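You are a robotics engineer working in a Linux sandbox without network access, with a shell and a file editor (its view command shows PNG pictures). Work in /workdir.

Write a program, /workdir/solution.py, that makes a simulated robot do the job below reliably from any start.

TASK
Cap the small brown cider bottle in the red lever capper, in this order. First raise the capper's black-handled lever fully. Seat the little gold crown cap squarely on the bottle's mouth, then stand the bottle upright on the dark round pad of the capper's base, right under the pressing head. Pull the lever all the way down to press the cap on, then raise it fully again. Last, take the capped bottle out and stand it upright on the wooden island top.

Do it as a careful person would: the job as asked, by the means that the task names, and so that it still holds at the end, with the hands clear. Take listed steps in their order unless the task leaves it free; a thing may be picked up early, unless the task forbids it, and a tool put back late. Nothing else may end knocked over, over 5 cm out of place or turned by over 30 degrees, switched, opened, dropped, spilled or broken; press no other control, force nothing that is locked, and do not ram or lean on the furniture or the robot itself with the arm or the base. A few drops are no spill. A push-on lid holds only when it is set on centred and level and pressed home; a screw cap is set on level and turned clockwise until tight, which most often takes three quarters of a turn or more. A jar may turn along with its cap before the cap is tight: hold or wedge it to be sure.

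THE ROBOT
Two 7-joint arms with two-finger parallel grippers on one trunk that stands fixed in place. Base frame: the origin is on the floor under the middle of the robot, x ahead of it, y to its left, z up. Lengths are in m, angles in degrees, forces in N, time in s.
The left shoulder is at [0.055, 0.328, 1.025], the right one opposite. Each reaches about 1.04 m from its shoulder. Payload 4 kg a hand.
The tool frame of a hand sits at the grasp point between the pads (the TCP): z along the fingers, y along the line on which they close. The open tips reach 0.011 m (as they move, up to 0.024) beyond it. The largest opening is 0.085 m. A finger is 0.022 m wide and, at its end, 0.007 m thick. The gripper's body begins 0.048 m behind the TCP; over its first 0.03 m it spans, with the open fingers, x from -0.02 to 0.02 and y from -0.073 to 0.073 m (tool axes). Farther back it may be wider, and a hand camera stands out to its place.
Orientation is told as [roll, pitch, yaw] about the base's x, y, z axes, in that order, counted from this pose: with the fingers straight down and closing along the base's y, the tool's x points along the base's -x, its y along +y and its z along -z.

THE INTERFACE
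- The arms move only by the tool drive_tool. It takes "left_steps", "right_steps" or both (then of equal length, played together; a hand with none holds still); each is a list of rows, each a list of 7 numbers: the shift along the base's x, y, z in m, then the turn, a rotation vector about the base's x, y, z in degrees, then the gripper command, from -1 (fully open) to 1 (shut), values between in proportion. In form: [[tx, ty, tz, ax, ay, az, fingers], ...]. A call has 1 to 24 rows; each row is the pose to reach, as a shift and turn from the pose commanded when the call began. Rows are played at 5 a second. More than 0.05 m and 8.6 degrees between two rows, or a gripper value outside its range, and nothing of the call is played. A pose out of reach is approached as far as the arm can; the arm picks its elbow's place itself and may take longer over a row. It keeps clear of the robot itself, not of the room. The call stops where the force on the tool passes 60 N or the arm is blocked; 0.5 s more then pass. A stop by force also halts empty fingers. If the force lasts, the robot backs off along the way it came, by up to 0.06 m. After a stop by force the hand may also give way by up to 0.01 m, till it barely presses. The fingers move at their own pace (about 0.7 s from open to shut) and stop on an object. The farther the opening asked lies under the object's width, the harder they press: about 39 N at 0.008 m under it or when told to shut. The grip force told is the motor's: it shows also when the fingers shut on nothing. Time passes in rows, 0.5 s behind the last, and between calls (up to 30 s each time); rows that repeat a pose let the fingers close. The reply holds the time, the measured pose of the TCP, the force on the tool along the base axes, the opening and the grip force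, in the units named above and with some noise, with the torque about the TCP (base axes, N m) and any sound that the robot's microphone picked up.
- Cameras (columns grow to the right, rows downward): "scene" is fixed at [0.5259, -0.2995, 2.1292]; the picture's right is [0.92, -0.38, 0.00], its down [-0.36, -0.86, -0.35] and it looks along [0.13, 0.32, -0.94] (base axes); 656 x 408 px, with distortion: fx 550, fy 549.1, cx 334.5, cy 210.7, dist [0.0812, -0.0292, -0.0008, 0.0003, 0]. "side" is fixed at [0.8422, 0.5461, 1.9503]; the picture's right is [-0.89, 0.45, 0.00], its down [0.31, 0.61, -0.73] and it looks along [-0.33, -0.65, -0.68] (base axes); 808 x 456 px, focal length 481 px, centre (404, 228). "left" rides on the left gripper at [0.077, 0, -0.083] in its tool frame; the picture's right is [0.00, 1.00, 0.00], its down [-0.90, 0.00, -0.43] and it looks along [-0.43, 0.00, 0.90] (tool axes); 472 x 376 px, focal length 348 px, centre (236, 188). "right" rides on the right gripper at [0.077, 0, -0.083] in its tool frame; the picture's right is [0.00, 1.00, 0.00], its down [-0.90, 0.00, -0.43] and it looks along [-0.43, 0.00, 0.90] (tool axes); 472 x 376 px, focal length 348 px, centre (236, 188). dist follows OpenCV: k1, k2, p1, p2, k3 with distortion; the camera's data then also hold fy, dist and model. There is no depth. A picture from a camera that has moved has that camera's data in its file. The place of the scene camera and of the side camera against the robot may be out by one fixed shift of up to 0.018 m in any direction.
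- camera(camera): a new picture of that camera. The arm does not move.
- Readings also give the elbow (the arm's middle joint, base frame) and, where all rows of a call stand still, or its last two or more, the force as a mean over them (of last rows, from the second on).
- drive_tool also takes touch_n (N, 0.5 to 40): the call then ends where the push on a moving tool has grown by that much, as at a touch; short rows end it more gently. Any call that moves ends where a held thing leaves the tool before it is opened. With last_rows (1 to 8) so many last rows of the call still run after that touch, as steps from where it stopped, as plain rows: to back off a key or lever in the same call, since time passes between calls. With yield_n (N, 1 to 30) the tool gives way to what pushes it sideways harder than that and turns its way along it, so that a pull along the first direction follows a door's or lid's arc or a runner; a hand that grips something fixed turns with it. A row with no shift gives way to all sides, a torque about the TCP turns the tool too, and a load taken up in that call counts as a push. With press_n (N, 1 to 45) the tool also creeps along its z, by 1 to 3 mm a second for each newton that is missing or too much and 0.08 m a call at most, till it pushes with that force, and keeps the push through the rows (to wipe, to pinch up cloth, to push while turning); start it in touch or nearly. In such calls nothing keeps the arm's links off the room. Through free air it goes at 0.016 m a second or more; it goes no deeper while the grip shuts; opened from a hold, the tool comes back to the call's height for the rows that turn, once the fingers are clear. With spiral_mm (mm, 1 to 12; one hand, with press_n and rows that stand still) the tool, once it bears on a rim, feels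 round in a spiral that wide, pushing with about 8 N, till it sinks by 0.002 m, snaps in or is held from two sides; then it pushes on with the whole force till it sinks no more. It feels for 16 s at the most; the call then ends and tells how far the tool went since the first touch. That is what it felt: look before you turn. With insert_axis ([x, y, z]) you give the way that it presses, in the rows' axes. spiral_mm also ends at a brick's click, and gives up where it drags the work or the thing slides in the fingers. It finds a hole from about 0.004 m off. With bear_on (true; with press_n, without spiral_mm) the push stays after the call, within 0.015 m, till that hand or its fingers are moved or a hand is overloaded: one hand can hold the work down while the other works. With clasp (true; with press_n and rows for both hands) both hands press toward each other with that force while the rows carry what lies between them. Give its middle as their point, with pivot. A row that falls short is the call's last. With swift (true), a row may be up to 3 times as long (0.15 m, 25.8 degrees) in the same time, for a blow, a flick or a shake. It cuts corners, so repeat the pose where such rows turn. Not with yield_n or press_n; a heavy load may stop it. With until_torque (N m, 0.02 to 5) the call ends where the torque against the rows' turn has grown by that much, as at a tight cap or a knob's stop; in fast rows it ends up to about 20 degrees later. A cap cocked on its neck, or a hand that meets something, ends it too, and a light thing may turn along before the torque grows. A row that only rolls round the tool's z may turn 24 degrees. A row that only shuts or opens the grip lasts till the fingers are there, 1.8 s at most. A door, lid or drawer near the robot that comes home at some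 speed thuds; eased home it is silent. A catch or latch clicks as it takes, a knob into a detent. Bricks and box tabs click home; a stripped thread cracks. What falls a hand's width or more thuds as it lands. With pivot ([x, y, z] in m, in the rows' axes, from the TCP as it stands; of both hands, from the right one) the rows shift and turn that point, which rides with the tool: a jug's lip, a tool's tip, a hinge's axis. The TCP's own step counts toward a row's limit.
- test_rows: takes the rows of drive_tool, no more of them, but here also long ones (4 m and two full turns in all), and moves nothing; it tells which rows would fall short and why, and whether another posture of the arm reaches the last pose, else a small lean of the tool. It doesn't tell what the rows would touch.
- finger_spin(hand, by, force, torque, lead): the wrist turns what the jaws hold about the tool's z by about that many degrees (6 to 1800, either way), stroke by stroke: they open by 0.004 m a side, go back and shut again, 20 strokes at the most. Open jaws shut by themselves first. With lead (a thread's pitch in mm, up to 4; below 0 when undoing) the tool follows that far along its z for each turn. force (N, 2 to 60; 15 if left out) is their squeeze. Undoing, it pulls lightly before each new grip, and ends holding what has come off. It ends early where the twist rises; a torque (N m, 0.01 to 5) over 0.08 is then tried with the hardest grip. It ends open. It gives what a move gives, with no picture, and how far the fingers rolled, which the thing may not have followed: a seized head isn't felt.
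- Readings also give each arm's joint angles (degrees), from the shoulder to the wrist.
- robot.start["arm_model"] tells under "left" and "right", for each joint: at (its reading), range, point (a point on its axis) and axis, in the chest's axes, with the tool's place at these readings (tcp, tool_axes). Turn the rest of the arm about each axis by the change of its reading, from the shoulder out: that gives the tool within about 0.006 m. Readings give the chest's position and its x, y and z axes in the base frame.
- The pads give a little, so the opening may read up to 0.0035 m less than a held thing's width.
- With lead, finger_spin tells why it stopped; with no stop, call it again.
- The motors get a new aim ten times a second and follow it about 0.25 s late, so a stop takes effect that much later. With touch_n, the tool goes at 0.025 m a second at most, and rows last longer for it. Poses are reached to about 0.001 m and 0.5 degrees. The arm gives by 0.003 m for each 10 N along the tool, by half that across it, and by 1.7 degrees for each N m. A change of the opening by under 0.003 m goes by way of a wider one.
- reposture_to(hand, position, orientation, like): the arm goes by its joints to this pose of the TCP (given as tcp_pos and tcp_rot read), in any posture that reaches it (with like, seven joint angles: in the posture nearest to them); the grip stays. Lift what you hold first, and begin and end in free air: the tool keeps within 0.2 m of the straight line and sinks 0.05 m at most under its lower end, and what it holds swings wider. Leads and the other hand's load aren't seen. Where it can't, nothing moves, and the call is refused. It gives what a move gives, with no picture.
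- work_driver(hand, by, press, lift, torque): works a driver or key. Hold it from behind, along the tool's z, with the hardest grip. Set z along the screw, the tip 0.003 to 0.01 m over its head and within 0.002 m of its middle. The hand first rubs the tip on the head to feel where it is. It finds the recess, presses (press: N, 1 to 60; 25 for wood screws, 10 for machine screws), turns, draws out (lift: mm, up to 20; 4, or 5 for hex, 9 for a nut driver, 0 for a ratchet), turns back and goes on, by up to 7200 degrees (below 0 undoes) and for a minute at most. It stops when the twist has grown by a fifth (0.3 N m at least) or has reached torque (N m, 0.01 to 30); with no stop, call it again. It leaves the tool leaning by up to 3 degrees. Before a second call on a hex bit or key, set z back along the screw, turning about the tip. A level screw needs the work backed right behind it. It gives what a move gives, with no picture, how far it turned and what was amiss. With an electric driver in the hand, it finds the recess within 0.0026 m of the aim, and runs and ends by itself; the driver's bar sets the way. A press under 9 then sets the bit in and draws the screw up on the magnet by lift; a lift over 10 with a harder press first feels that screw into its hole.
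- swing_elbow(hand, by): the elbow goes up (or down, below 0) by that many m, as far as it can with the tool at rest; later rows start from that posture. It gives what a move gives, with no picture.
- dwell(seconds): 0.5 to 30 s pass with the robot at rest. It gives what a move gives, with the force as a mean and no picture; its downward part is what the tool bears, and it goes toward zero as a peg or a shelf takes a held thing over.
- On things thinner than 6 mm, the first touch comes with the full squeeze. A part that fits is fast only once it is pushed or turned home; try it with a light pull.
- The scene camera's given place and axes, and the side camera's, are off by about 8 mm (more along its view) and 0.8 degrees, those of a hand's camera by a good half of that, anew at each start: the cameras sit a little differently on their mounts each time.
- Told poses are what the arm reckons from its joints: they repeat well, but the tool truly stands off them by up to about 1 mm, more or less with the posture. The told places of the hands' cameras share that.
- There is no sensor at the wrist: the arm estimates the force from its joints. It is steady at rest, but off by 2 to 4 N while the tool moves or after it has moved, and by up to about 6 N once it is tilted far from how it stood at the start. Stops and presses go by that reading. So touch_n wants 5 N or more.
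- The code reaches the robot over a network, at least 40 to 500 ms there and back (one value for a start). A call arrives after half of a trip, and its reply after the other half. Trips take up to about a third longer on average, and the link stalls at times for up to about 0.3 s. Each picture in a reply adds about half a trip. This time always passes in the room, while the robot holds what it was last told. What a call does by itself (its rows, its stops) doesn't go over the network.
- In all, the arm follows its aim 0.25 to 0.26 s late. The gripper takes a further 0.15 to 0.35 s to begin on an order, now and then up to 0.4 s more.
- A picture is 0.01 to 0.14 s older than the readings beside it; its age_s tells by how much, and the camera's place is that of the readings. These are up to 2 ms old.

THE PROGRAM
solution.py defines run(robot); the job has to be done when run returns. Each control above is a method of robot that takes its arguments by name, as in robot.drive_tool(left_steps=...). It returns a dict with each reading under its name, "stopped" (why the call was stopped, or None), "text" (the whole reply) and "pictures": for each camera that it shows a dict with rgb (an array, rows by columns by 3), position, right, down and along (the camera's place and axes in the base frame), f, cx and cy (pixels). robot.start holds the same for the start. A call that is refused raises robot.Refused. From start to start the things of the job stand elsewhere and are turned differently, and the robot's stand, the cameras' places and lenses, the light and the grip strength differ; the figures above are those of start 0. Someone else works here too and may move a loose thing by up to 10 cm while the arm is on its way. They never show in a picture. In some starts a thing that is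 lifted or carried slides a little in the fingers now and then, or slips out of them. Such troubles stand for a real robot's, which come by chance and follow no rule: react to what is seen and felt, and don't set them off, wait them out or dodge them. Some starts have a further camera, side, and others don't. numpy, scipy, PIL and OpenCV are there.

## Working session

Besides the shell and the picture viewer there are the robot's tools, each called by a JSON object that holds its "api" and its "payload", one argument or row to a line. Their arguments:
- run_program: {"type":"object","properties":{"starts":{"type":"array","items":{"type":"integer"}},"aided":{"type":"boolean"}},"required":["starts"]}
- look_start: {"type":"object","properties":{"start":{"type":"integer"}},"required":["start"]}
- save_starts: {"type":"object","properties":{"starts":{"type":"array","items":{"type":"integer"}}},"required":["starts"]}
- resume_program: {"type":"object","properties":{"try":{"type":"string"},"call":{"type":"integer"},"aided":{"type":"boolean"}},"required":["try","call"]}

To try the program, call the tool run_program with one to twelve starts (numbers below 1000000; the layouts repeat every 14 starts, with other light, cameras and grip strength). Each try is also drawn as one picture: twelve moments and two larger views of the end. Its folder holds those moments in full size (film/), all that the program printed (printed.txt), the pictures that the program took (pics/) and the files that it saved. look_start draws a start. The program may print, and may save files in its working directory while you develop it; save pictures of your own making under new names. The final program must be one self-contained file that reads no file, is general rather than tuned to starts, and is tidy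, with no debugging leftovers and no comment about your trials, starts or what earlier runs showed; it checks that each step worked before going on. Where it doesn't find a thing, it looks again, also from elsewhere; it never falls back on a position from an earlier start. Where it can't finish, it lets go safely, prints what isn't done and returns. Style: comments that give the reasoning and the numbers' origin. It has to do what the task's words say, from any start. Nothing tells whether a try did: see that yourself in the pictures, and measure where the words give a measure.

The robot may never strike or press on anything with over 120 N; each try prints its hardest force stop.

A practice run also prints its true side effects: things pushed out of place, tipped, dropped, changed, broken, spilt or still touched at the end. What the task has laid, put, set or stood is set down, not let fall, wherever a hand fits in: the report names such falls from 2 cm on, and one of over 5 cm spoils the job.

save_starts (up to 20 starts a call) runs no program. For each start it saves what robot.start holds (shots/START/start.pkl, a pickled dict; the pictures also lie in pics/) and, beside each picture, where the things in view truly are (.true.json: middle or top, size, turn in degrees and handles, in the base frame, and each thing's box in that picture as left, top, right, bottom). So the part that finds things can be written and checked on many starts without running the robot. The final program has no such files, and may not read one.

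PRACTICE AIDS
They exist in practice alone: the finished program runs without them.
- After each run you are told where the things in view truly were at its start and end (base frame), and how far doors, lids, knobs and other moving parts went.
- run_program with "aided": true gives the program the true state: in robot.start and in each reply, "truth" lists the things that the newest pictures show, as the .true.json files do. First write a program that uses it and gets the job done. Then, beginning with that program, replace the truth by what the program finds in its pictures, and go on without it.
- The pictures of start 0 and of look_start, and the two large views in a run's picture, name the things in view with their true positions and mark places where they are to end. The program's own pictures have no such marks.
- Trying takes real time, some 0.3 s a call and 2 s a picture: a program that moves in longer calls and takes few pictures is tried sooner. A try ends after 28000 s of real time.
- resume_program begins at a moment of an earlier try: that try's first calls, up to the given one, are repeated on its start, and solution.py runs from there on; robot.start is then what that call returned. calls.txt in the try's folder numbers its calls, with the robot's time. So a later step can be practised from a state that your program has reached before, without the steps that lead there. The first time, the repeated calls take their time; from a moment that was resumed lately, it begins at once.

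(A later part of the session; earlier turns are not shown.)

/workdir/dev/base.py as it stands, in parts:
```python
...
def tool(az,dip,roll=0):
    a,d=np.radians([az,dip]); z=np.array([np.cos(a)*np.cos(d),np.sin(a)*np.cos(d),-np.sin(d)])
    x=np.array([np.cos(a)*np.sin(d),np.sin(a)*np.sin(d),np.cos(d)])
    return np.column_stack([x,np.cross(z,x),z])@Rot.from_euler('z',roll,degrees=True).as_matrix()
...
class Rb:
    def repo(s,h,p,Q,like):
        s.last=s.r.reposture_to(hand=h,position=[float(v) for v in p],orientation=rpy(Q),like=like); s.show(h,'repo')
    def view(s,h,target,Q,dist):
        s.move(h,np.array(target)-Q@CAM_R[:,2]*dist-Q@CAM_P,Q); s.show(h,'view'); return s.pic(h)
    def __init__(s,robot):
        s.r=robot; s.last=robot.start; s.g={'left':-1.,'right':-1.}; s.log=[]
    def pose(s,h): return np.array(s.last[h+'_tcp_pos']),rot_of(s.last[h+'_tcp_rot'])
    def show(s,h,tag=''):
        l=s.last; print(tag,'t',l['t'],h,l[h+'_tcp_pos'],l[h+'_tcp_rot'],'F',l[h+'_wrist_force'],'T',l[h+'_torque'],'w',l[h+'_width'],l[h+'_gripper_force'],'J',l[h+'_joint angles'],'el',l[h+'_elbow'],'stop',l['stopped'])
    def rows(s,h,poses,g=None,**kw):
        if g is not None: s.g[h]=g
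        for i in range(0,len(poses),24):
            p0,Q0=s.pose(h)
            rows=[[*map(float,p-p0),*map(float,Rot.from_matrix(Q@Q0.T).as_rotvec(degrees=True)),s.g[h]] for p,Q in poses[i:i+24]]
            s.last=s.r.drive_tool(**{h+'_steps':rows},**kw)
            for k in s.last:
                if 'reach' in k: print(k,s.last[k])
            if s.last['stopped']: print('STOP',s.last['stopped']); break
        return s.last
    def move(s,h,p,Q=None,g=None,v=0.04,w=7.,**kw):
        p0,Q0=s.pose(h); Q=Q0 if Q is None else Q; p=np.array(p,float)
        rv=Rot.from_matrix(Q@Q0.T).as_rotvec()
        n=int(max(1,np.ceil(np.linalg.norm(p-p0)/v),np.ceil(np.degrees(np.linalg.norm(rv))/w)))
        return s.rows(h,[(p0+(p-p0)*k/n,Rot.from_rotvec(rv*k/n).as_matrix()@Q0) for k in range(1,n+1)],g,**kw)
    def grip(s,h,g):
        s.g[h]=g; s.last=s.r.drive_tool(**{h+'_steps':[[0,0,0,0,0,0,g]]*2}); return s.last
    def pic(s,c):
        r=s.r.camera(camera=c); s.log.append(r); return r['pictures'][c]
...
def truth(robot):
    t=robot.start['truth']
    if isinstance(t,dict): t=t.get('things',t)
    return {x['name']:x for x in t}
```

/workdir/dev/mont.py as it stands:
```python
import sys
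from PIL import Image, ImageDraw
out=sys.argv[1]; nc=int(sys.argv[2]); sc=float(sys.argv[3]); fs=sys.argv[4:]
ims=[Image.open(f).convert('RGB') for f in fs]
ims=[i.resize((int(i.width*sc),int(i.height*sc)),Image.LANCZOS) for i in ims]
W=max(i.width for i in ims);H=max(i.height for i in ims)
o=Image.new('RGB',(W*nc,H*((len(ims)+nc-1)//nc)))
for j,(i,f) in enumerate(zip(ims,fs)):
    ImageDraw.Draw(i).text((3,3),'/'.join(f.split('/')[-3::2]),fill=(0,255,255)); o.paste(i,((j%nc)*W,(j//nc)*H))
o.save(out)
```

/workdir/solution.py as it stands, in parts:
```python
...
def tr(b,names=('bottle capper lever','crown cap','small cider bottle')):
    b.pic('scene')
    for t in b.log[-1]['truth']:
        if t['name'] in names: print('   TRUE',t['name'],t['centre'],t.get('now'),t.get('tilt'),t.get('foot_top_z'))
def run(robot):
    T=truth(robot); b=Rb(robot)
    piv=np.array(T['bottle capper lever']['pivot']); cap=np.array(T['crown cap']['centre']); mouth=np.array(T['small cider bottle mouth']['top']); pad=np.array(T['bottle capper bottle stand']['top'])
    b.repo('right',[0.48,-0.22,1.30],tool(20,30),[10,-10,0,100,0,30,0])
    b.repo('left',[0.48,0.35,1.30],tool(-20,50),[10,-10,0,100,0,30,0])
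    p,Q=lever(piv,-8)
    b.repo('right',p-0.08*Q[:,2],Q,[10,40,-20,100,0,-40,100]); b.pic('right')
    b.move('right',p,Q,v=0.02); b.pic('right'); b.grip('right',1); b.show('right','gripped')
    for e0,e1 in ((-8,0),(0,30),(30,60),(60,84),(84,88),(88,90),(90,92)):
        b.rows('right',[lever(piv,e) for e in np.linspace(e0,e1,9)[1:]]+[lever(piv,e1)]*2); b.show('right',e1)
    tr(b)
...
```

```bash
cd /workdir && head -32 runs/004_start0/printed.txt | cut -c1-260; python3 dev/mont.py pics/a.png 4 0.8 $(ls runs/004_start0/pics/*.png | grep -v /000_ | grep -v scene | head -8)
```

```text
repo t 9.0 right [0.4796, -0.2204, 1.3004] [-0.1, 59.7, -160.3] F [-0.3, -0.7, -0.8] T [0.33, -0.01, 0.11] w 0.0851 0.1 J [15.0, -20.1, 4.9, 103.5, -11.9, 38.0, 15.7] el [-0.0781, -0.3729, 1.4198] stop None
repo t 19.2 left [0.4798, 0.3497, 1.2998] [0.0, 40.0, 160.1] F [-1.3, -2.0, -0.5] T [0.17, -0.2, 0.31] w 0.0851 0.0 J [28.6, -10.8, 37.1, 80.5, -12.9, 73.0, 29.9] el [-0.0029, 0.372, 1.439] stop None
repo t 24.7 right [0.695, 0.0132, 1.1304] [86.1, -7.0, -61.8] F [-0.2, -0.8, -2.2] T [0.44, -0.27, 0.17] w 0.0851 0.0 J [18.8, 30.7, -13.9, 109.3, -4.9, -45.9, 107.3] el [0.2638, -0.2659, 1.3872] stop None
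gripped t 28.7 right [0.7652, 0.0489, 1.124] [86.5, -6.0, -61.9] F [-1.5, -2.7, -2.4] T [0.9, -0.25, 0.2] w 0.0253 38.7 J [20.7, 39.1, -12.3, 94.0, -4.7, -39.4, 107.2] el [0.309, -0.2422, 1.3519] stop None
0 t 31.4 right [0.7656, 0.052, 1.1552] [89.9, 0.6, -62.1] F [-2.0, -4.9, -8.4] T [1.13, 0.37, -0.21] w 0.0253 38.8 J [18.5, 38.5, -16.1, 93.0, -4.9, -41.0, 103.1] el [0.3089, -0.2529, 1.355] stop None
30 t 34.1 right [0.7667, 0.02, 1.2821] [104.9, 26.6, -59.0] F [-0.8, -4.7, -13.0] T [1.45, -0.13, 0.25] w 0.0256 38.8 J [11.4, 34.9, -25.8, 90.0, -6.7, -47.5, 83.2] el [0.295, -0.2891, 1.3719] stop None
60 t 36.8 right [0.7686, -0.0718, 1.3744] [129.0, 50.2, -43.7] F [0.7, -3.9, -18.9] T [1.16, 0.19, 0.35] w 0.026 38.7 J [1.2, 32.2, -34.8, 89.5, -9.5, -55.3, 61.8] el [0.2808, -0.332, 1.3829] stop None
84 t 39.4 right [0.7654, -0.1663, 1.4061] [164.9, 61.0, -13.5] F [0.0, 2.0, -22.2] T [1.21, 0.44, 0.36] w 0.0256 38.7 J [-7.6, 30.8, -40.5, 91.5, -12.9, -61.9, 43.8] el [0.2689, -0.365, 1.3881] stop None
88 t 42.1 right [0.7656, -0.1871, 1.4083] [175.1, 61.5, -4.8] F [0.4, 0.3, -21.6] T [0.92, 0.12, 0.37] w 0.0243 38.4 J [-9.0, 30.8, -41.3, 91.8, -14.2, -63.4, 40.0] el [0.2678, -0.37, 1.389] stop None
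90 t 44.8 right [0.7659, -0.1951, 1.4073] [179.6, 61.7, -0.6] F [1.4, 1.2, -21.5] T [0.76, 0.06, 0.27] w 0.0239 38.5 J [-9.7, 30.8, -41.7, 92.0, -14.5, -63.7, 38.2] el [0.267, -0.373, 1.388] stop None
92 t 47.4 right [0.7656, -0.2034, 1.4081] [-176.3, 62.1, 3.1] F [1.0, 0.5, -22.1] T [0.39, -0.13, 0.08] w 0.0236 39.2 J [-10.5, 30.3, -42.0, 92.3, -15.5, -63.5, 36.7] el [0.2641, -0.375, 1.3901] stop None
   TRUE bottle capper lever [0.77, -0.202, 1.324] -85.6 None None
   TRUE crown cap [0.599, -0.027, 0.863] None 0 [0.86, 0.866]
   TRUE small cider bottle [0.606, 0.166, 0.98] None 0 [0.86, 1.1]
   TRUE bottle capper lever [0.77, -0.203, 1.324] -86.0 None None
   TRUE crown cap [0.599, -0.027, 0.863] None 0 [0.86, 0.866]
   TRUE small cider bottle [0.606, 0.166, 0.98] None 0 [0.86, 1.1]
 t 52.8 right [0.5504, -0.2997, 1.2998] [-176.4, 61.7, 3.4] F [1.5, -1.3, -2.0] T [0.12, -0.04, 0.29] w 0.0847 0.0 J [-27.1, 16.6, -42.5, 141.8, -7.6, -95.0, 14.4] el [0.1601, -0.389, 1.4289] stop None
view t 59.2 left [0.568, -0.0143, 0.9248] [0.0, 25.0, 155.0] F [-0.4, -0.6, 0.3] T [0.18, 0.02, 0.08] w 0.0503 0.0 J [41.1, 32.2, 7.2, 91.9, 1.4, 31.5, -11.8] el [0.233, 0.186, 1.3811] stop None
at cap t 62.0 left [0.5968, -0.0259, 0.8868] [0.0, 24.9, 155.0] F [0.0, -1.0, 0.3] T [0.06, -0.04, 0.25] w 0.0503 0.1 J [39.4, 38.5, 6.4, 88.0, 0.7, 29.1, -10.8] el [0.266, 0.1681, 1.3538] stop None
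gripped t 64.3 left [0.5975, -0.0256, 0.8895] [0.0, 25.1, 155.0] F [0.9, 0.6, 3.1] T [0.03, 0.04, 0.08] w 0.0 29.1 J [39.4, 38.3, 6.5, 87.9, 0.8, 29.2, -10.8] el [0.265, 0.1681, 1.355] stop None
STOP stopped in row 3 (left hand): the held thing left the tool; the commanded pose is now the measured one
 t 65.8 left [0.5965, -0.0264, 0.8993] [0.0, 25.1, 155.0] F [0.6, -0.3, 0.0] T [-0.11, 0.08, 0.08] w 0.0 31.2 J [39.5, 37.5, 6.4, 87.3, 0.8, 30.7, -10.9] el [0.2611, 0.171, 1.3581] stop stopped in row 3 (left hand): the held thing left the tool; the commanded 
   TRUE bottle capper lever [0.77, -0.203, 1.324] -86.0 None None
   TRUE crown cap [0.6, -0.03, 0.863] None 0 [0.86, 0.866]
   TRUE small cider bottle [0.606, 0.166, 0.98] None 0 [0.86, 1.1]
 t 73.0 left [0.6051, 0.1666, 1.1296] [0.1, 25.0, 155.0] F [-0.1, 0.4, 1.5] T [-0.13, -0.03, 0.0] w 0.0 31.4 J [18.1, 17.3, 5.9, 75.7, -7.8, 62.8, 14.3] el [0.1809, 0.2958, 1.426] stop None
0.004 t 74.7 left [0.6038, 0.1669, 1.1255] [0.1, 25.0, 155.0] F [-0.2, 0.4, 0.4] T [0.01, -0.05, 0.05] w 0.0 31.1 J [18.1, 17.2, 5.9, 76.6, -7.8, 62.0, 14.4] el [0.181, 0.2959, 1.427] stop None
0.002 t 76.1 left [0.6039, 0.1671, 1.124] [0.1, 25.0, 155.0] F [0.4, 0.3, 0.1] T [0.0, -0.02, 0.12] w 0.0 30.8 J [18.1, 17.2, 5.9, 76.8, -7.8, 61.7, 14.4] el [0.181, 0.2959, 1.426] stop None
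0.0 t 77.6 left [0.6047, 0.1666, 1.1239] [0.1, 25.1, 155.0] F [-0.7, 0.5, 2.9] T [-0.13, -0.02, 0.12] w 0.0 29.1 J [18.1, 17.3, 5.9, 76.8, -7.9, 61.6, 14.4] el [0.181, 0.2959, 1.426] stop None
-0.001 t 79.1 left [0.6047, 0.1666, 1.1238] [-0.4, 25.4, 154.7] F [-1.9, -0.2, 6.5] T [-0.06, 0.02, 0.12] w 0.0 29.0 J [18.4, 17.0, 5.9, 77.3, -7.4, 60.9, 14.2] el [0.1791, 0.2959, 1.427] stop None
   TRUE bottle capper lever [0.77, -0.203, 1.324] -86.0 None None
```

View /workdir/pics/a.png

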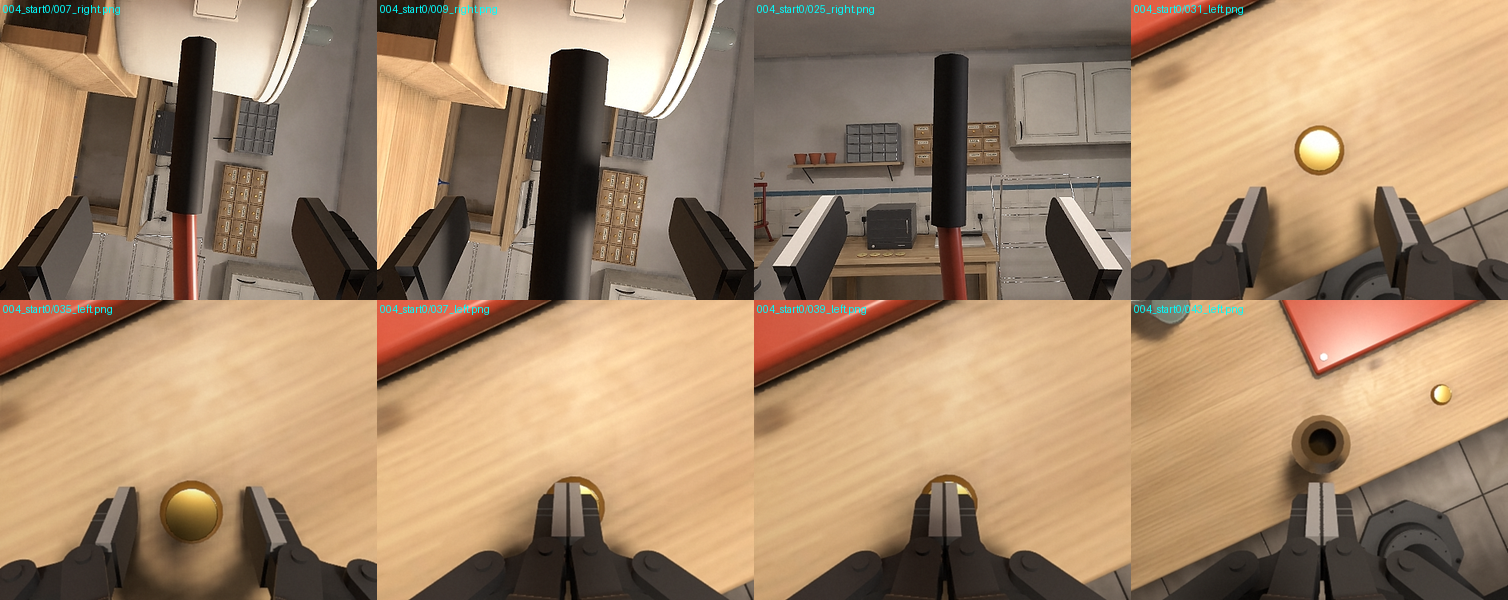

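```bash
cd /workdir && python3 - <<'E'
s=open('dev/base.py').read()
s=s.replace("s.log=[]","s.log=[]; s.cmd={h:s.pose(h) for h in s.g}")
s=s.replace("s.show(h,'repo')","s.show(h,'repo'); s.cmd[h]=s.pose(h)")
s=s.replace("""            p0,Q0=s.pose(h)
            rows""","""            p0,Q0=s.cmd[h]
            rows""")
s=s.replace("""            if s.last['stopped']: print('STOP',s.last['stopped']); break""","""            s.cmd[h]=poses[i:i+24][-1]
            if s.last['stopped']: print('STOP',s.last['stopped']); s.cmd[h]=s.pose(h); break""")
s=s.replace("p0,Q0=s.pose(h); Q=Q0 if Q is None else Q","p0,Q0=s.cmd[h]; Q=Q0 if Q is None else Q")
s=s.replace("""'J',l[h+'_joint angles'],'el',l[h+'_elbow'],'stop',l['stopped'])""","""'J',np.round(l[h+'_joint angles']).astype(int).tolist(),'err',((s.pose(h)[0]-s.cmd[h][0])*1000).round(1))""")
open('dev/base.py','w').write(s)
E
cat > dev/e2.py <<'E'
def lever(piv,e,psi=28,phi=0,sg=1,r=0.25,bend=6):
    e,e2,psi,phi=np.radians([e,e+bend,psi,phi]); u=np.array([0,np.cos(e2),np.sin(e2)]); n=np.array([0,-np.sin(e2),np.cos(e2)]); X=np.array([1.,0,0])
    X2=np.cos(phi)*X-np.sin(phi)*n
    z=np.cos(psi)*X2+np.sin(psi)*u; x=sg*(np.cos(psi)*u-np.sin(psi)*X2)
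    return piv+r*np.array([0,np.cos(e),np.sin(e)])-0.003*z,np.column_stack([x,np.cross(z,x),z])
def G(w): return 1-2*w/0.085
def tr(b,names=('bottle capper lever','crown cap','small cider bottle'),c='scene'):
    b.pic(c)
    print('   TRUE',[(t['name'][-5:],t.get('handles',t['centre']),t.get('now',t.get('tilt')),t.get('foot_top_z')) for t in b.log[-1]['truth'] if t['name'] in names])
def run(robot):
    T=truth(robot); b=Rb(robot)
    piv=np.array(T['bottle capper lever']['pivot']); cap=np.array(T['crown cap']['centre']); mouth=np.array(T['small cider bottle mouth']['top']); pad=np.array(T['bottle capper bottle stand']['top'])
    b.repo('right',[0.48,-0.22,1.30],tool(20,30),[10,-10,0,100,0,30,0])
    b.repo('left',[0.48,0.35,1.30],tool(-20,50),[10,-10,0,100,0,30,0])
    p,Q=lever(piv,-8)
    b.repo('right',p-0.08*Q[:,2],Q,[10,40,-20,100,0,-40,100])
    b.move('right',p,Q,v=0.02); b.grip('right',G(0.030)); b.show('right','gripped')
    for e0,e1 in ((-8,0),(0,30),(30,60),(60,88)):
        b.rows('right',[lever(piv,e) for e in np.linspace(e0,e1,9)[1:]]+[lever(piv,e1)]*3); b.show('right',e1)
    tr(b)
    b.rows('right',[lever(piv,e) for e in np.arange(89,102,1)],touch_n=10); b.show('right','top'); print(b.last['text'][-400:])
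    tr(b)
    b.grip('right',-1); p,Q=b.pose('right'); b.move('right',p-0.08*Q[:,2]); tr(b)
    b.move('right',[0.6,-0.3,1.35]); b.show('right')
    # cap
    D=65; Q=tool(-25,D); d=np.radians(D)
    off=Q@np.array([-0.010,0,0.0215]); fwd=Q[:,2].copy(); fwd[2]=0; fwd/=np.linalg.norm(fwd)
    pc=cap-off-0.003*fwd; pc[2]=0.86-off[2]
    b.move('left',[0.5,cap[1]+0.02,1.2],Q,g=G(0.04))
    b.view('left',cap,Q,0.17)
    b.move('left',pc+[0,0,0.01]); b.move('left',pc+[0,0,0.003],v=0.004); b.show('left','at cap')
    for dz in (0.002,0.001,0.0,-0.001,-0.002,-0.003):
        b.rows('left',[(pc+[0,0,dz],Q)]*4); b.show('left',dz)
        if b.last['left_wrist_force'][2]>2.5: break
    pc[2]=b.pose('left')[0][2]+0.0008
    b.move('left',pc); b.pic('left')
    b.grip('left',G(0.024)); b.show('left','gripped'); b.pic('left')
    b.move('left',pc+[0,0,0.03],v=0.01); b.pic('left'); b.show('left'); tr(b,c='left')
    pm=pc+mouth-cap; pm[2]=pc[2]+(1.095-0.86)
    b.move('left',[pc[0],pc[1],pm[2]+0.04]); b.move('left',pm+[0,0,0.025]-0.035*fwd); tr(b,c='left')
    b.move('left',pm+[0,0,0.008],v=0.01); tr(b,c='left'); b.show('left')
    for dz in (0.006,0.004,0.002,0.001,0.0,-0.001,-0.002):
        b.rows('left',[(pm+[0,0,dz],Q)]*4); b.show('left',dz)
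        if b.last['left_wrist_force'][2]>3: break
    tr(b,c='left')
    b.grip('left',G(0.05)); b.pic('left'); b.move('left',pm+[0,0,0.025]-0.035*fwd,v=0.01); tr(b,c='left')
    # bottle
    Q=tool(-55,15); pb=mouth.copy(); pb[2]=0.86+0.105
    b.move('left',pm+[-0.08,0.1,0.04],g=-1)
    b.move('left',pb-0.10*Q[:,2]+[0,0,0.1],Q); b.pic('left'); b.move('left',pb-0.10*Q[:,2]); b.pic('left')
    b.move('left',pb-0.004*Q[:,2],v=0.02); b.pic('left'); b.grip('left',1); b.show('left','bottle')
    p=b.cmd['left'][0]; b.move('left',p+[0,0,0.035],v=0.005); b.grip('left',1); b.show('left','lifted'); tr(b)
    p2=p+pad-[mouth[0],mouth[1],0.86]
    b.move('left',p2+[0,0,0.015],v=0.015); b.pic('left'); b.move('left',p2-[0,0,0.002],v=0.003); b.grip('left',1); b.show('left','down')
    b.grip('left',-1); b.move('left',p2-0.1*Q[:,2],v=0.02); b.pic('left'); tr(b)
    b.move('left',[0.55,0.25,1.1]); b.show('left')
    p,Q=lever(piv,90); b.move('right',p-0.08*Q[:,2],Q); b.move('right',p,v=0.02); b.grip('right',G(0.030)); b.show('right','gripped')
    b.rows('right',[lever(piv,e) for e in np.linspace(90,12,18)[1:]]); b.show('right',12); tr(b)
    for e in np.arange(10,-16,-1.5):
        b.rows('right',[lever(piv,e)]*4); b.show('right',e); tr(b)
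        if b.last['stopped'] or b.last['right_wrist_force'][2]>40: break
    b.rows('right',[lever(piv,e) for e in np.linspace(e,88,24)[1:]]); tr(b)
E
cat dev/base.py dev/e2.py > solution.py
```

```text
(no output)
```

{"api": "run_program", "payload": {
  "starts": [0],
  "aided": true
}}

```text
start 0: the program ran to its end; ended at 165 s after 110 calls; force stops 0; side effects: capper was pushed out of place; picture: runs/005_start0/film.png
truly, at the start (base frame, m): bottle capper lever middle [0.77, -0.033, 1.13], turned to 10.0 degrees (shut -88.0, open 10.0); crown cap middle [0.599, -0.027, 0.863], turned -116.0 degrees; small cider bottle mouth top [0.606, 0.166, 1.1], turned 10.0 degrees; small cider bottle middle [0.606, 0.166, 0.98], turned 10.0 degrees; bottle capper bottle stand top [0.77, -0.11, 0.88], turned -180.0 degrees; bottling island top [0.6, 0.0, 0.86], turned 90.0 degrees
truly, at the end (base frame, m): bottle capper lever middle [0.769, -0.232, 1.325], turned to -87.4 degrees (shut -88.0, open 10.0); crown cap middle [0.671, 0.021, 0.863], turned -112.0 degrees; small cider bottle mouth top [0.765, -0.108, 1.12], turned 11.0 degrees; small cider bottle middle [0.765, -0.108, 1.0], turned 11.0 degrees; bottle capper bottle stand top [0.779, -0.156, 0.88], turned 172.0 degrees; bottling island top [0.6, 0.0, 0.86], turned 90.0 degrees; cider vat tap middle [0.904, 0.28, 1.055], turned to 0.0 degrees (shut 0.0, open 60.0); tasting glass middle [0.887, 0.28, 0.903], turned 90.0 degrees; bottling island middle top drawer middle [0.656, 0.12, 0.732], slid to 0.0 (shut 0.0, open 0.19)
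truly, parts that move: bottle capper lever turns from -88 (shut) to 10 (open) degrees: 10 at the start, -88 to 10 on the way, -87.4 at the end; cider vat tap turns from 0 (shut) to 60 (open) degrees: 0 at the start, 0 to 0 on the way, 0 at the end; bottling island middle top drawer slides from 0 (shut) to 190 (open) mm: 0 at the start, 0 to 0 on the way, 0 at the end; cider vat lid turns from 0 (shut) to 100 (open) degrees: -0 at the start, -0 to -0 on the way, -0 at the end; bottling island right top drawer slides from 0 (shut) to 190 (open) mm: -0 at the start, -0 to -0 on the way, -0 at the end; bottling island middle middle drawer slides from 0 (shut) to 190 (open) mm: 0 at the start, 0 to 0 on the way, 0 at the end
]
-6.5 t 148.9 right [0.7679, 0.0524, 1.1317] [89.9, -0.4, -62.0] F [1.2, -1.6, -1.7] T [0.23, 0.22, 0.64] w 0.0304 0.1 J [19, 41, -14, 94, -4, -44, 102] err [ 0.5  0.4 -0. ]
   TRUE [('lever', [[0.769, -0.238, 1.425]], -87.4, None), ('n cap', [0.671, 0.021, 0.863], 0, [0.86, 0.866]), ('ottle', [0.765, -0.108, 1.0], 0, [0.88, 1.12])]
-8.0 t 150.7 right [0.7675, 0.0512, 1.1252] [89.0, -1.7, -61.9] F [0.6, -2.0, -2.2] T [0.36, -0.1, 0.36] w 0.0304 0.0 J [20, 41, -14, 94, -3, -43, 103] err [ 0.1  0.  -0.1]
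   TRUE [('lever', [[0.769, -0.238, 1.425]], -87.4, None), ('n cap', [0.671, 0.021, 0.863], 0, [0.86, 0.866]), ('ottle', [0.765, -0.108, 1.0], 0, [0.88, 1.12])]
-9.5 t 152.4 right [0.767, 0.0501, 1.119] [88.6, -3.2, -62.0] F [-0.4, -2.0, -3.0] T [0.34, -0.48, 0.4] w 0.0304 0.1 J [20, 41, -13, 94, -3, -44, 104] err [-0.4 -0.1  0.2]
   TRUE [('lever', [[0.769, -0.238, 1.425]], -87.4, None), ('n cap', [0.671, 0.021, 0.863], 0, [0.86, 0.866]), ('ottle', [0.765, -0.108, 1.0], 0, [0.88, 1.12])]
-11.0 t 154.2 right [0.7672, 0.0496, 1.1122] [87.8, -4.6, -61.9] F [0.9, -1.5, -1.5] T [0.35, 0.1, 0.41] w 0.0304 0.1 J [20, 41, -12, 94, -3, -43, 105] err [-0.2  0.6 -0.2]
   TRUE [('lever', [[0.769, -0.238, 1.425]], -87.4, None), ('n cap', [0.671, 0.021, 0.863], 0, [0.86, 0.866]), ('ottle', [0.765, -0.108, 1.0], 0, [0.88, 1.12])]
-12.5 t 155.9 right [0.7678, 0.0481, 1.1059] [87.0, -5.8, -61.8] F [1.3, -0.9, -2.9] T [0.3, -0.17, 0.41] w 0.0304 0.1 J [21, 41, -12, 95, -3, -43, 106] err [ 0.4  0.4 -0.1]
   TRUE [('lever', [[0.769, -0.238, 1.425]], -87.4, None), ('n cap', [0.671, 0.021, 0.863], 0, [0.86, 0.866]), ('ottle', [0.765, -0.108, 1.0], 0, [0.88, 1.12])]
-14.0 t 157.6 right [0.7673, 0.0465, 1.0997] [86.3, -7.0, -61.7] F [0.8, -1.4, -2.3] T [0.41, -0.13, 0.25] w 0.0304 0.0 J [21, 41, -11, 95, -3, -42, 106] err [-0.1  0.3 -0. ]
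   TRUE [('lever', [[0.769, -0.238, 1.425]], -87.4, None), ('n cap', [0.671, 0.021, 0.863], 0, [0.86, 0.866]), ('ottle', [0.765, -0.108, 1.0], 0, [0.88, 1.12])]
-15.5 t 159.3 right [0.7674, 0.0446, 1.0935] [85.5, -8.4, -61.6] F [1.1, -0.8, -0.8] T [0.31, 0.07, 0.2] w 0.0304 0.2 J [21, 41, -10, 95, -3, -42, 107] err [0.  0.1 0.1]
   TRUE [('lever', [[0.769, -0.238, 1.425]], -87.4, None), ('n cap', [0.671, 0.021, 0.863], 0, [0.86, 0.866]), ('ottle', [0.765, -0.108, 1.0], 0, [0.88, 1.12])]
   TRUE [('lever', [[0.769, -0.238, 1.425]], -87.4, None), ('n cap', [0.671, 0.021, 0.863], 0, [0.86, 0.866]), ('ottle', [0.765, -0.108, 1.0], 0, [0.88, 1.12])]
```

```bash
cd /workdir && grep -n "" runs/005_start0/printed.txt | sed -n 4,62p | cut -c1-230; python3 dev/mont.py pics/a.png 4 0.8 $(ls runs/005_start0/pics/*.png | grep -v /000_ | grep -v scene | head -12)
```

```text
4:gripped t 27.9 right [0.7676, 0.0509, 1.1252] [89.1, -1.7, -61.7] F [0.3, -1.4, -1.8] T [0.34, -0.13, 0.3] w 0.03 0.1 J [19, 41, -14, 94, -3, -43, 103] err [ 0.2 -0.3 -0.1]
5:0 t 30.8 right [0.7676, 0.0533, 1.1596] [92.7, 5.3, -61.8] F [1.0, -2.3, -3.9] T [0.31, -0.07, 0.26] w 0.03 0.9 J [18, 40, -16, 93, -4, -45, 98] err [ 0.2 -0.3 -0.3]
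6:30 t 33.6 right [0.7676, 0.0202, 1.2841] [108.8, 31.0, -56.5] F [0.0, -0.3, -5.4] T [0.31, -0.17, 0.09] w 0.03 1.0 J [12, 36, -26, 90, -6, -52, 78] err [ 0.2 -0.2 -0.1]
7:60 t 36.5 right [0.7672, -0.0711, 1.3757] [136.4, 53.6, -37.5] F [0.3, -2.3, -2.8] T [0.14, -0.2, 0.46] w 0.03 0.1 J [3, 33, -34, 89, -11, -59, 58] err [-0.2 -0.5  0.5]
8:88 t 39.4 right [0.7673, -0.1862, 1.4088] [-171.4, 61.7, 7.6] F [1.3, -0.2, -2.3] T [0.03, 0.19, 0.23] w 0.03 0.3 J [-7, 31, -41, 90, -18, -65, 37] err [-0.1 -0.   0.4]
9:   TRUE [('lever', [[0.77, -0.184, 1.425]], -85.7, None), ('n cap', [0.599, -0.027, 0.863], 0, [0.86, 0.866]), ('ottle', [0.606, 0.166, 0.98], 0, [0.86, 1.1])]
10:top t 42.9 right [0.7663, -0.239, 1.4056] [-147.7, 57.5, 28.2] F [-1.0, 2.4, -0.4] T [-0.06, 0.11, 0.13] w 0.0304 1.9 J [-12, 31, -45, 92, -21, -68, 28] err [-1.1  3.3  1.5]
11:ht_wrist_force: [-1.0, 2.4, -0.4]
12:right_torque: [-0.06, 0.11, 0.13]
13:right_width: 0.0304
14:right_gripper_force: 1.9
15:right_joint angles: [-11.8, 31.4, -44.6, 91.6, -21.0, -67.5, 27.5]
16:right_elbow: [0.269, -0.3811, 1.386]
17:right joints allow a turn about the tool's z of: [320.0, -170.0]
18:chest position: [-0.0001, 0.0003, 1.025]
19:chest axes: [[1.0, 0.0, 0.0001], [0.0, 1.0, -0.0002], [-0.0001, 0.0002, 1.0]]
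20:   TRUE [('lever', [[0.768, -0.24, 1.425]], -88.0, None), ('n cap', [0.599, -0.027, 0.863], 0, [0.86, 0.866]), ('ottle', [0.606, 0.166, 0.98], 0, [0.86, 1.1])]
21:   TRUE [('lever', [[0.768, -0.24, 1.425]], -88.0, None), ('n cap', [0.599, -0.027, 0.863], 0, [0.86, 0.866]), ('ottle', [0.606, 0.166, 0.98], 0, [0.86, 1.1])]
22: t 48.2 right [0.6001, -0.3002, 1.3502] [-147.3, 57.4, 28.4] F [0.5, 0.3, -1.8] T [0.23, -0.03, 0.16] w 0.0851 0.0 J [-25, 14, -47, 127, -21, -82, 8] err [ 0.1 -0.2  0.2]
23:view t 54.6 left [0.5692, -0.0136, 0.9256] [-0.1, 24.9, 155.1] F [0.7, -0.4, 0.2] T [0.0, 0.18, 0.05] w 0.0401 0.1 J [41, 32, 7, 92, 2, 32, -12] err [ 0.3 -0.6  0.4]
24:at cap t 57.8 left [0.5962, -0.0257, 0.8863] [-0.1, 24.9, 155.1] F [0.2, -0.3, 0.3] T [0.01, 0.01, 0.07] w 0.0401 0.0 J [40, 38, 7, 88, 0, 29, -10] err [-0.1  0.  -0.4]
25:0.002 t 59.2 left [0.5958, -0.0258, 0.8849] [-0.1, 24.9, 155.1] F [-0.8, -0.1, 0.2] T [0.01, -0.17, 0.13] w 0.0401 0.0 J [40, 39, 7, 88, 0, 29, -10] err [-0.5 -0.1 -0.8]
26:0.001 t 60.7 left [0.5959, -0.0257, 0.8839] [-0.1, 24.9, 155.1] F [-1.2, -0.2, 1.0] T [0.02, -0.14, 0.16] w 0.0401 0.0 J [40, 39, 7, 88, 0, 29, -10] err [-0.4  0.  -0.8]
27:0.0 t 62.2 left [0.5958, -0.0256, 0.883] [-0.1, 24.9, 155.1] F [-0.6, -1.5, 0.1] T [0.1, -0.12, 0.26] w 0.0401 0.0 J [40, 39, 7, 88, 0, 29, -10] err [-0.5  0.1 -0.7]
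28:-0.001 t 63.7 left [0.596, -0.0258, 0.8826] [-0.1, 24.9, 155.1] F [-0.4, -1.5, 1.0] T [0.08, -0.16, 0.19] w 0.0401 0.0 J [40, 39, 7, 88, 0, 28, -10] err [-0.3 -0.1 -0.1]
29:-0.002 t 65.2 left [0.596, -0.0258, 0.8826] [-0.1, 24.9, 155.1] F [-0.7, -1.1, 2.3] T [0.1, -0.12, 0.19] w 0.0401 0.1 J [40, 39, 7, 88, 0, 28, -10] err [-0.3 -0.1  0.9]
30:-0.003 t 66.6 left [0.596, -0.0258, 0.8825] [-0.1, 25.0, 155.1] F [-0.9, -0.8, 3.6] T [0.09, -0.07, 0.18] w 0.0401 0.3 J [40, 39, 7, 88, 0, 28, -10] err [-0.3 -0.1  1.8]
31:gripped t 69.4 left [0.5964, -0.0254, 0.8838] [-0.1, 25.0, 155.0] F [-0.2, -1.2, 3.2] T [0.16, -0.09, 0.22] w 0.0243 0.2 J [40, 39, 7, 88, 0, 29, -10] err [0.1 0.3 0.5]
32: t 71.1 left [0.5961, -0.0252, 0.9128] [-0.1, 24.9, 155.0] F [0.2, 0.4, -0.9] T [-0.2, -0.1, -0.1] w 0.0243 0.1 J [40, 36, 7, 86, 0, 33, -10] err [-0.2  0.5 -0.5]
33:   TRUE [('lever', [[0.768, -0.24, 1.425]], -88.0, None), ('n cap', [0.671, 0.021, 0.863], 0, [0.86, 0.866]), ('ottle', [0.606, 0.166, 0.98], 0, [0.86, 1.1])]
34:   TRUE [('lever', [[0.768, -0.24, 1.425]], -88.0, None), ('n cap', [0.671, 0.021, 0.863], 0, [0.86, 0.866]), ('ottle', [0.606, 0.166, 0.98], 0, [0.86, 1.1])]
35:   TRUE [('lever', [[0.768, -0.24, 1.425]], -88.0, None), ('n cap', [0.671, 0.021, 0.863], 0, [0.86, 0.866]), ('ottle', [0.606, 0.166, 0.98], 0, [0.86, 1.1])]
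36: t 78.8 left [0.6039, 0.1675, 1.1266] [0.0, 25.0, 155.0] F [-1.2, -0.3, 1.1] T [0.03, -0.1, 0.12] w 0.0243 0.1 J [20, 17, 9, 76, -9, 62, 15] err [0.6 0.2 0.3]
37:0.006 t 80.6 left [0.6038, 0.1676, 1.1243] [0.0, 24.9, 155.0] F [-1.1, -0.5, 0.1] T [0.06, -0.13, 0.16] w 0.0243 0.1 J [20, 17, 9, 77, -9, 62, 15] err [0.5 0.3 0. ]
38:0.004 t 82.0 left [0.6038, 0.1676, 1.1239] [0.0, 25.1, 155.0] F [-0.5, -0.6, 1.9] T [0.03, -0.11, 0.18] w 0.0243 0.3 J [20, 17, 9, 77, -9, 62, 15] err [0.5 0.3 1.6]
39:0.002 t 83.5 left [0.6038, 0.1677, 1.1238] [0.1, 25.2, 155.0] F [-1.0, -0.7, 3.3] T [0.07, -0.15, 0.19] w 0.0243 0.2 J [20, 17, 9, 77, -9, 62, 16] err [0.5 0.4 3.5]
40:   TRUE [('lever', [[0.768, -0.24, 1.425]], -88.0, None), ('n cap', [0.671, 0.021, 0.863], 0, [0.86, 0.866]), ('ottle', [0.606, 0.166, 0.98], 0, [0.86, 1.1])]
41:   TRUE [('lever', [[0.768, -0.24, 1.425]], -88.0, None), ('n cap', [0.671, 0.021, 0.863], 0, [0.86, 0.866]), ('ottle', [0.606, 0.166, 0.98], 0, [0.86, 1.1])]
42:bottle t 99.2 left [0.6041, 0.1683, 0.9658] [0.0, 74.8, 125.0] F [-0.4, -1.1, -0.8] T [-0.04, 0.06, 0.03] w 0.0616 38.7 J [-10, 41, 4, 120, -106, 70, 160] err [ 0.3 -0.9 -0.2]
43:lifted t 102.4 left [0.6047, 0.1684, 1.0002] [0.3, 74.8, 125.3] F [-0.6, -2.1, -5.3] T [0.08, 0.03, 0.16] w 0.0616 38.4 J [-10, 36, 4, 119, -104, 69, 154] err [ 0.9 -0.8 -0.8]
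44:   TRUE [('lever', [[0.768, -0.24, 1.425]], -88.0, None), ('n cap', [0.671, 0.021, 0.863], 0, [0.86, 0.866]), ('ottle', [0.607, 0.166, 1.015], 0, [0.894, 1.135])]
45:down t 111.7 left [0.7682, -0.1066, 0.9845] [0.0, 74.7, 125.1] F [0.6, -1.2, -7.0] T [-0.25, -0.06, 0.12] w 0.0616 38.4 J [18, 53, -2, 79, -120, 40, 140] err [0.4 0.2 0.5]
46:   TRUE [('lever', [[0.768, -0.24, 1.425]], -88.0, None), ('n cap', [0.671, 0.021, 0.863], 0, [0.86, 0.866]), ('ottle', [0.77, -0.11, 1.0], 0, [0.88, 1.12])]
47: t 119.0 left [0.55, 0.2494, 1.0995] [-0.2, 74.9, 125.0] F [-0.4, -1.8, -1.9] T [-0.2, -0.1, 0.16] w 0.0851 0.1 J [-20, 21, 10, 118, -87, 77, 138] err [ 0.  -0.6 -0.5]
48:gripped t 124.0 right [0.7673, -0.1953, 1.4081] [-167.4, 61.0, 10.9] F [0.5, -0.8, -3.2] T [0.21, -0.21, 0.34] w 0.0304 0.1 J [-7, 32, -41, 91, -18, -66, 36] err [-0.1 -0.4 -0.5]
49:12 t 128.1 right [0.7671, 0.0487, 1.2115] [98.8, 15.6, -60.6] F [0.8, -1.8, -1.9] T [0.28, 0.04, 0.44] w 0.0304 0.1 J [16, 39, -21, 92, -4, -48, 90] err [-0.3  0.5 -0. ]
50:   TRUE [('lever', [[0.769, -0.238, 1.425]], -87.4, None), ('n cap', [0.671, 0.021, 0.863], 0, [0.86, 0.866]), ('ottle', [0.765, -0.108, 1.0], 0, [0.88, 1.12])]
51:10.0 t 129.9 right [0.7675, 0.0499, 1.2028] [97.9, 13.9, -60.9] F [0.8, -1.7, -0.8] T [0.12, 0.0, 0.48] w 0.0304 0.1 J [16, 39, -20, 92, -4, -48, 92] err [ 0.1  0.1 -0.2]
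52:   TRUE [('lever', [[0.769, -0.238, 1.425]], -87.4, None), ('n cap', [0.671, 0.021, 0.863], 0, [0.86, 0.866]), ('ottle', [0.765, -0.108, 1.0], 0, [0.88, 1.12])]
53:8.5 t 131.6 right [0.7679, 0.051, 1.1969] [97.1, 12.7, -61.0] F [1.1, -1.6, -2.1] T [0.45, -0.04, 0.34] w 0.0304 0.1 J [17, 39, -19, 92, -4, -47, 92] err [0.5 0.1 0.3]
54:   TRUE [('lever', [[0.769, -0.238, 1.425]], -87.4, None), ('n cap', [0.671, 0.021, 0.863], 0, [0.86, 0.866]), ('ottle', [0.765, -0.108, 1.0], 0, [0.88, 1.12])]
55:7.0 t 133.3 right [0.7671, 0.0522, 1.1905] [96.3, 11.4, -61.2] F [0.8, -1.0, -2.2] T [0.51, -0.18, 0.41] w 0.0304 0.1 J [17, 39, -19, 92, -4, -47, 93] err [-0.3  0.4  0.3]
56:   TRUE [('lever', [[0.769, -0.238, 1.425]], -87.4, None), ('n cap', [0.671, 0.021, 0.863], 0, [0.86, 0.866]), ('ottle', [0.765, -0.108, 1.0], 0, [0.88, 1.12])]
57:5.5 t 135.1 right [0.7676, 0.0528, 1.1842] [95.6, 10.1, -61.4] F [0.9, -1.0, -1.1] T [0.38, 0.07, 0.46] w 0.0304 0.0 J [18, 39, -18, 92, -4, -46, 94] err [0.2 0.3 0.5]
58:   TRUE [('lever', [[0.769, -0.238, 1.425]], -87.4, None), ('n cap', [0.671, 0.021, 0.863], 0, [0.86, 0.866]), ('ottle', [0.765, -0.108, 1.0], 0, [0.88, 1.12])]
59:4.0 t 136.8 right [0.7675, 0.0527, 1.1766] [94.8, 8.9, -61.5] F [2.1, -0.8, -0.8] T [0.38, -0.11, 0.48] w 0.0304 0.1 J [18, 40, -18, 92, -4, -46, 95] err [ 0.1 -0.3 -0.6]
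60:   TRUE [('lever', [[0.769, -0.238, 1.425]], -87.4, None), ('n cap', [0.671, 0.021, 0.863], 0, [0.86, 0.866]), ('ottle', [0.765, -0.108, 1.0], 0, [0.88, 1.12])]
61:2.5 t 138.5 right [0.7671, 0.0532, 1.1707] [94.0, 7.6, -61.6] F [0.5, -1.5, -2.2] T [0.32, -0.21, 0.52] w 0.0304 0.1 J [18, 40, -17, 93, -4, -46, 96] err [-0.3 -0.2  0. ]
62:   TRUE [('lever', [[0.769, -0.238, 1.425]], -87.4, None), ('n cap', [0.671, 0.021, 0.863], 0, [0.86, 0.866]), ('ottle', [0.765, -0.108, 1.0], 0, [0.88, 1.12])]
```

View /workdir/pics/a.png

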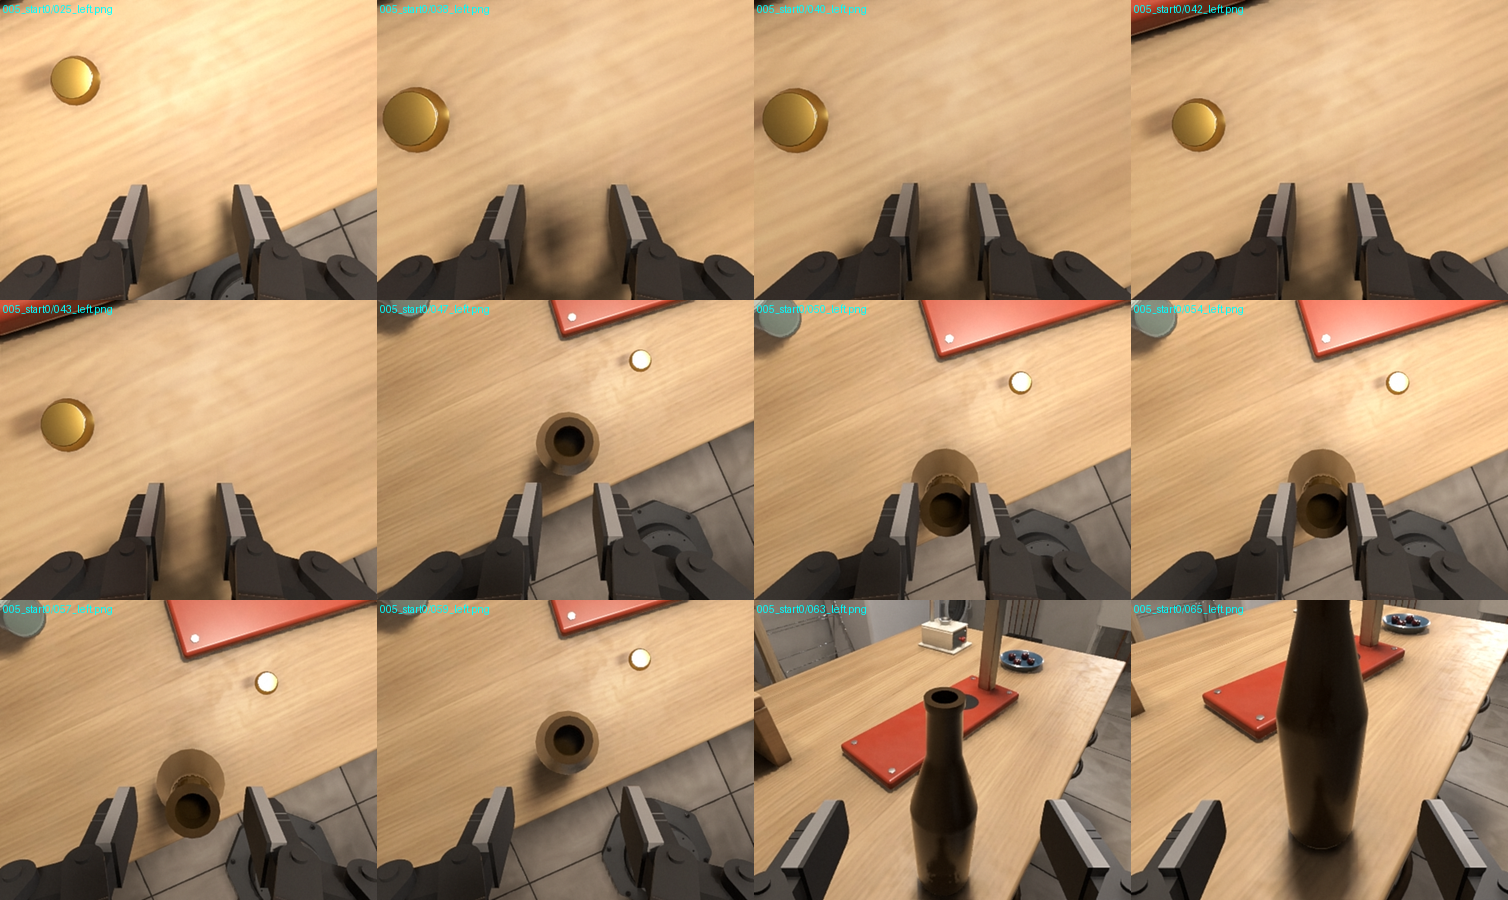

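```bash
cd /workdir && python3 - <<'E'
s=open('dev/e2.py').read()
s=s.replace("""    b.rows('right',[lever(piv,e) for e in np.arange(89,102,1)],touch_n=10); b.show('right','top'); print(b.last['text'][-400:])
""","""    b.rows('right',[lever(piv,e) for e in (89,90,90,90)]); b.show('right','top')
""")
s=s.replace("""    b.view('left',cap,Q,0.17)
""","""    b.view('left',cap,Q,0.17); cap=now(b,'crown cap','centre'); b.view('left',cap,Q,0.17); cap=now(b,'crown cap','centre')
    pc=cap-off-0.003*fwd; pc[2]=0.86-off[2]
""")
s=s.replace("def run(","""def now(b,name,key):
    for c in (None,'scene'):
        if c: b.pic(c)
        for t in b.log[-1]['truth']:
            if t['name']==name: return np.array(t[key])
def run(""")
s=s.replace("for dz in (0.002,0.001,0.0,-0.001,-0.002,-0.003):","for dz in (-0.002,):").replace("+0.0008","+0.0012")
s=s.replace("b.grip('left',G(0.024))","b.grip('left',G(0.022))")
s=s.replace("    pm=pc+mouth-cap;","    mouth=now(b,'small cider bottle mouth','top'); pm=pc+mouth-cap;")
s=s.replace("for dz in (0.006,0.004,0.002,0.001,0.0,-0.001,-0.002):","for dz in (0.004,0.002,0.0,-0.002):")
s=s.replace("for e in np.arange(10,-16,-1.5):","for e in np.arange(6,-14,-2):").replace("b.show('right',e); tr(b)","b.show('right',e); tr(b) if e<1 else 0")
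open('dev/e2.py','w').write(s)
E
cat dev/base.py dev/e2.py > solution.py
```

```text
(no output)
```

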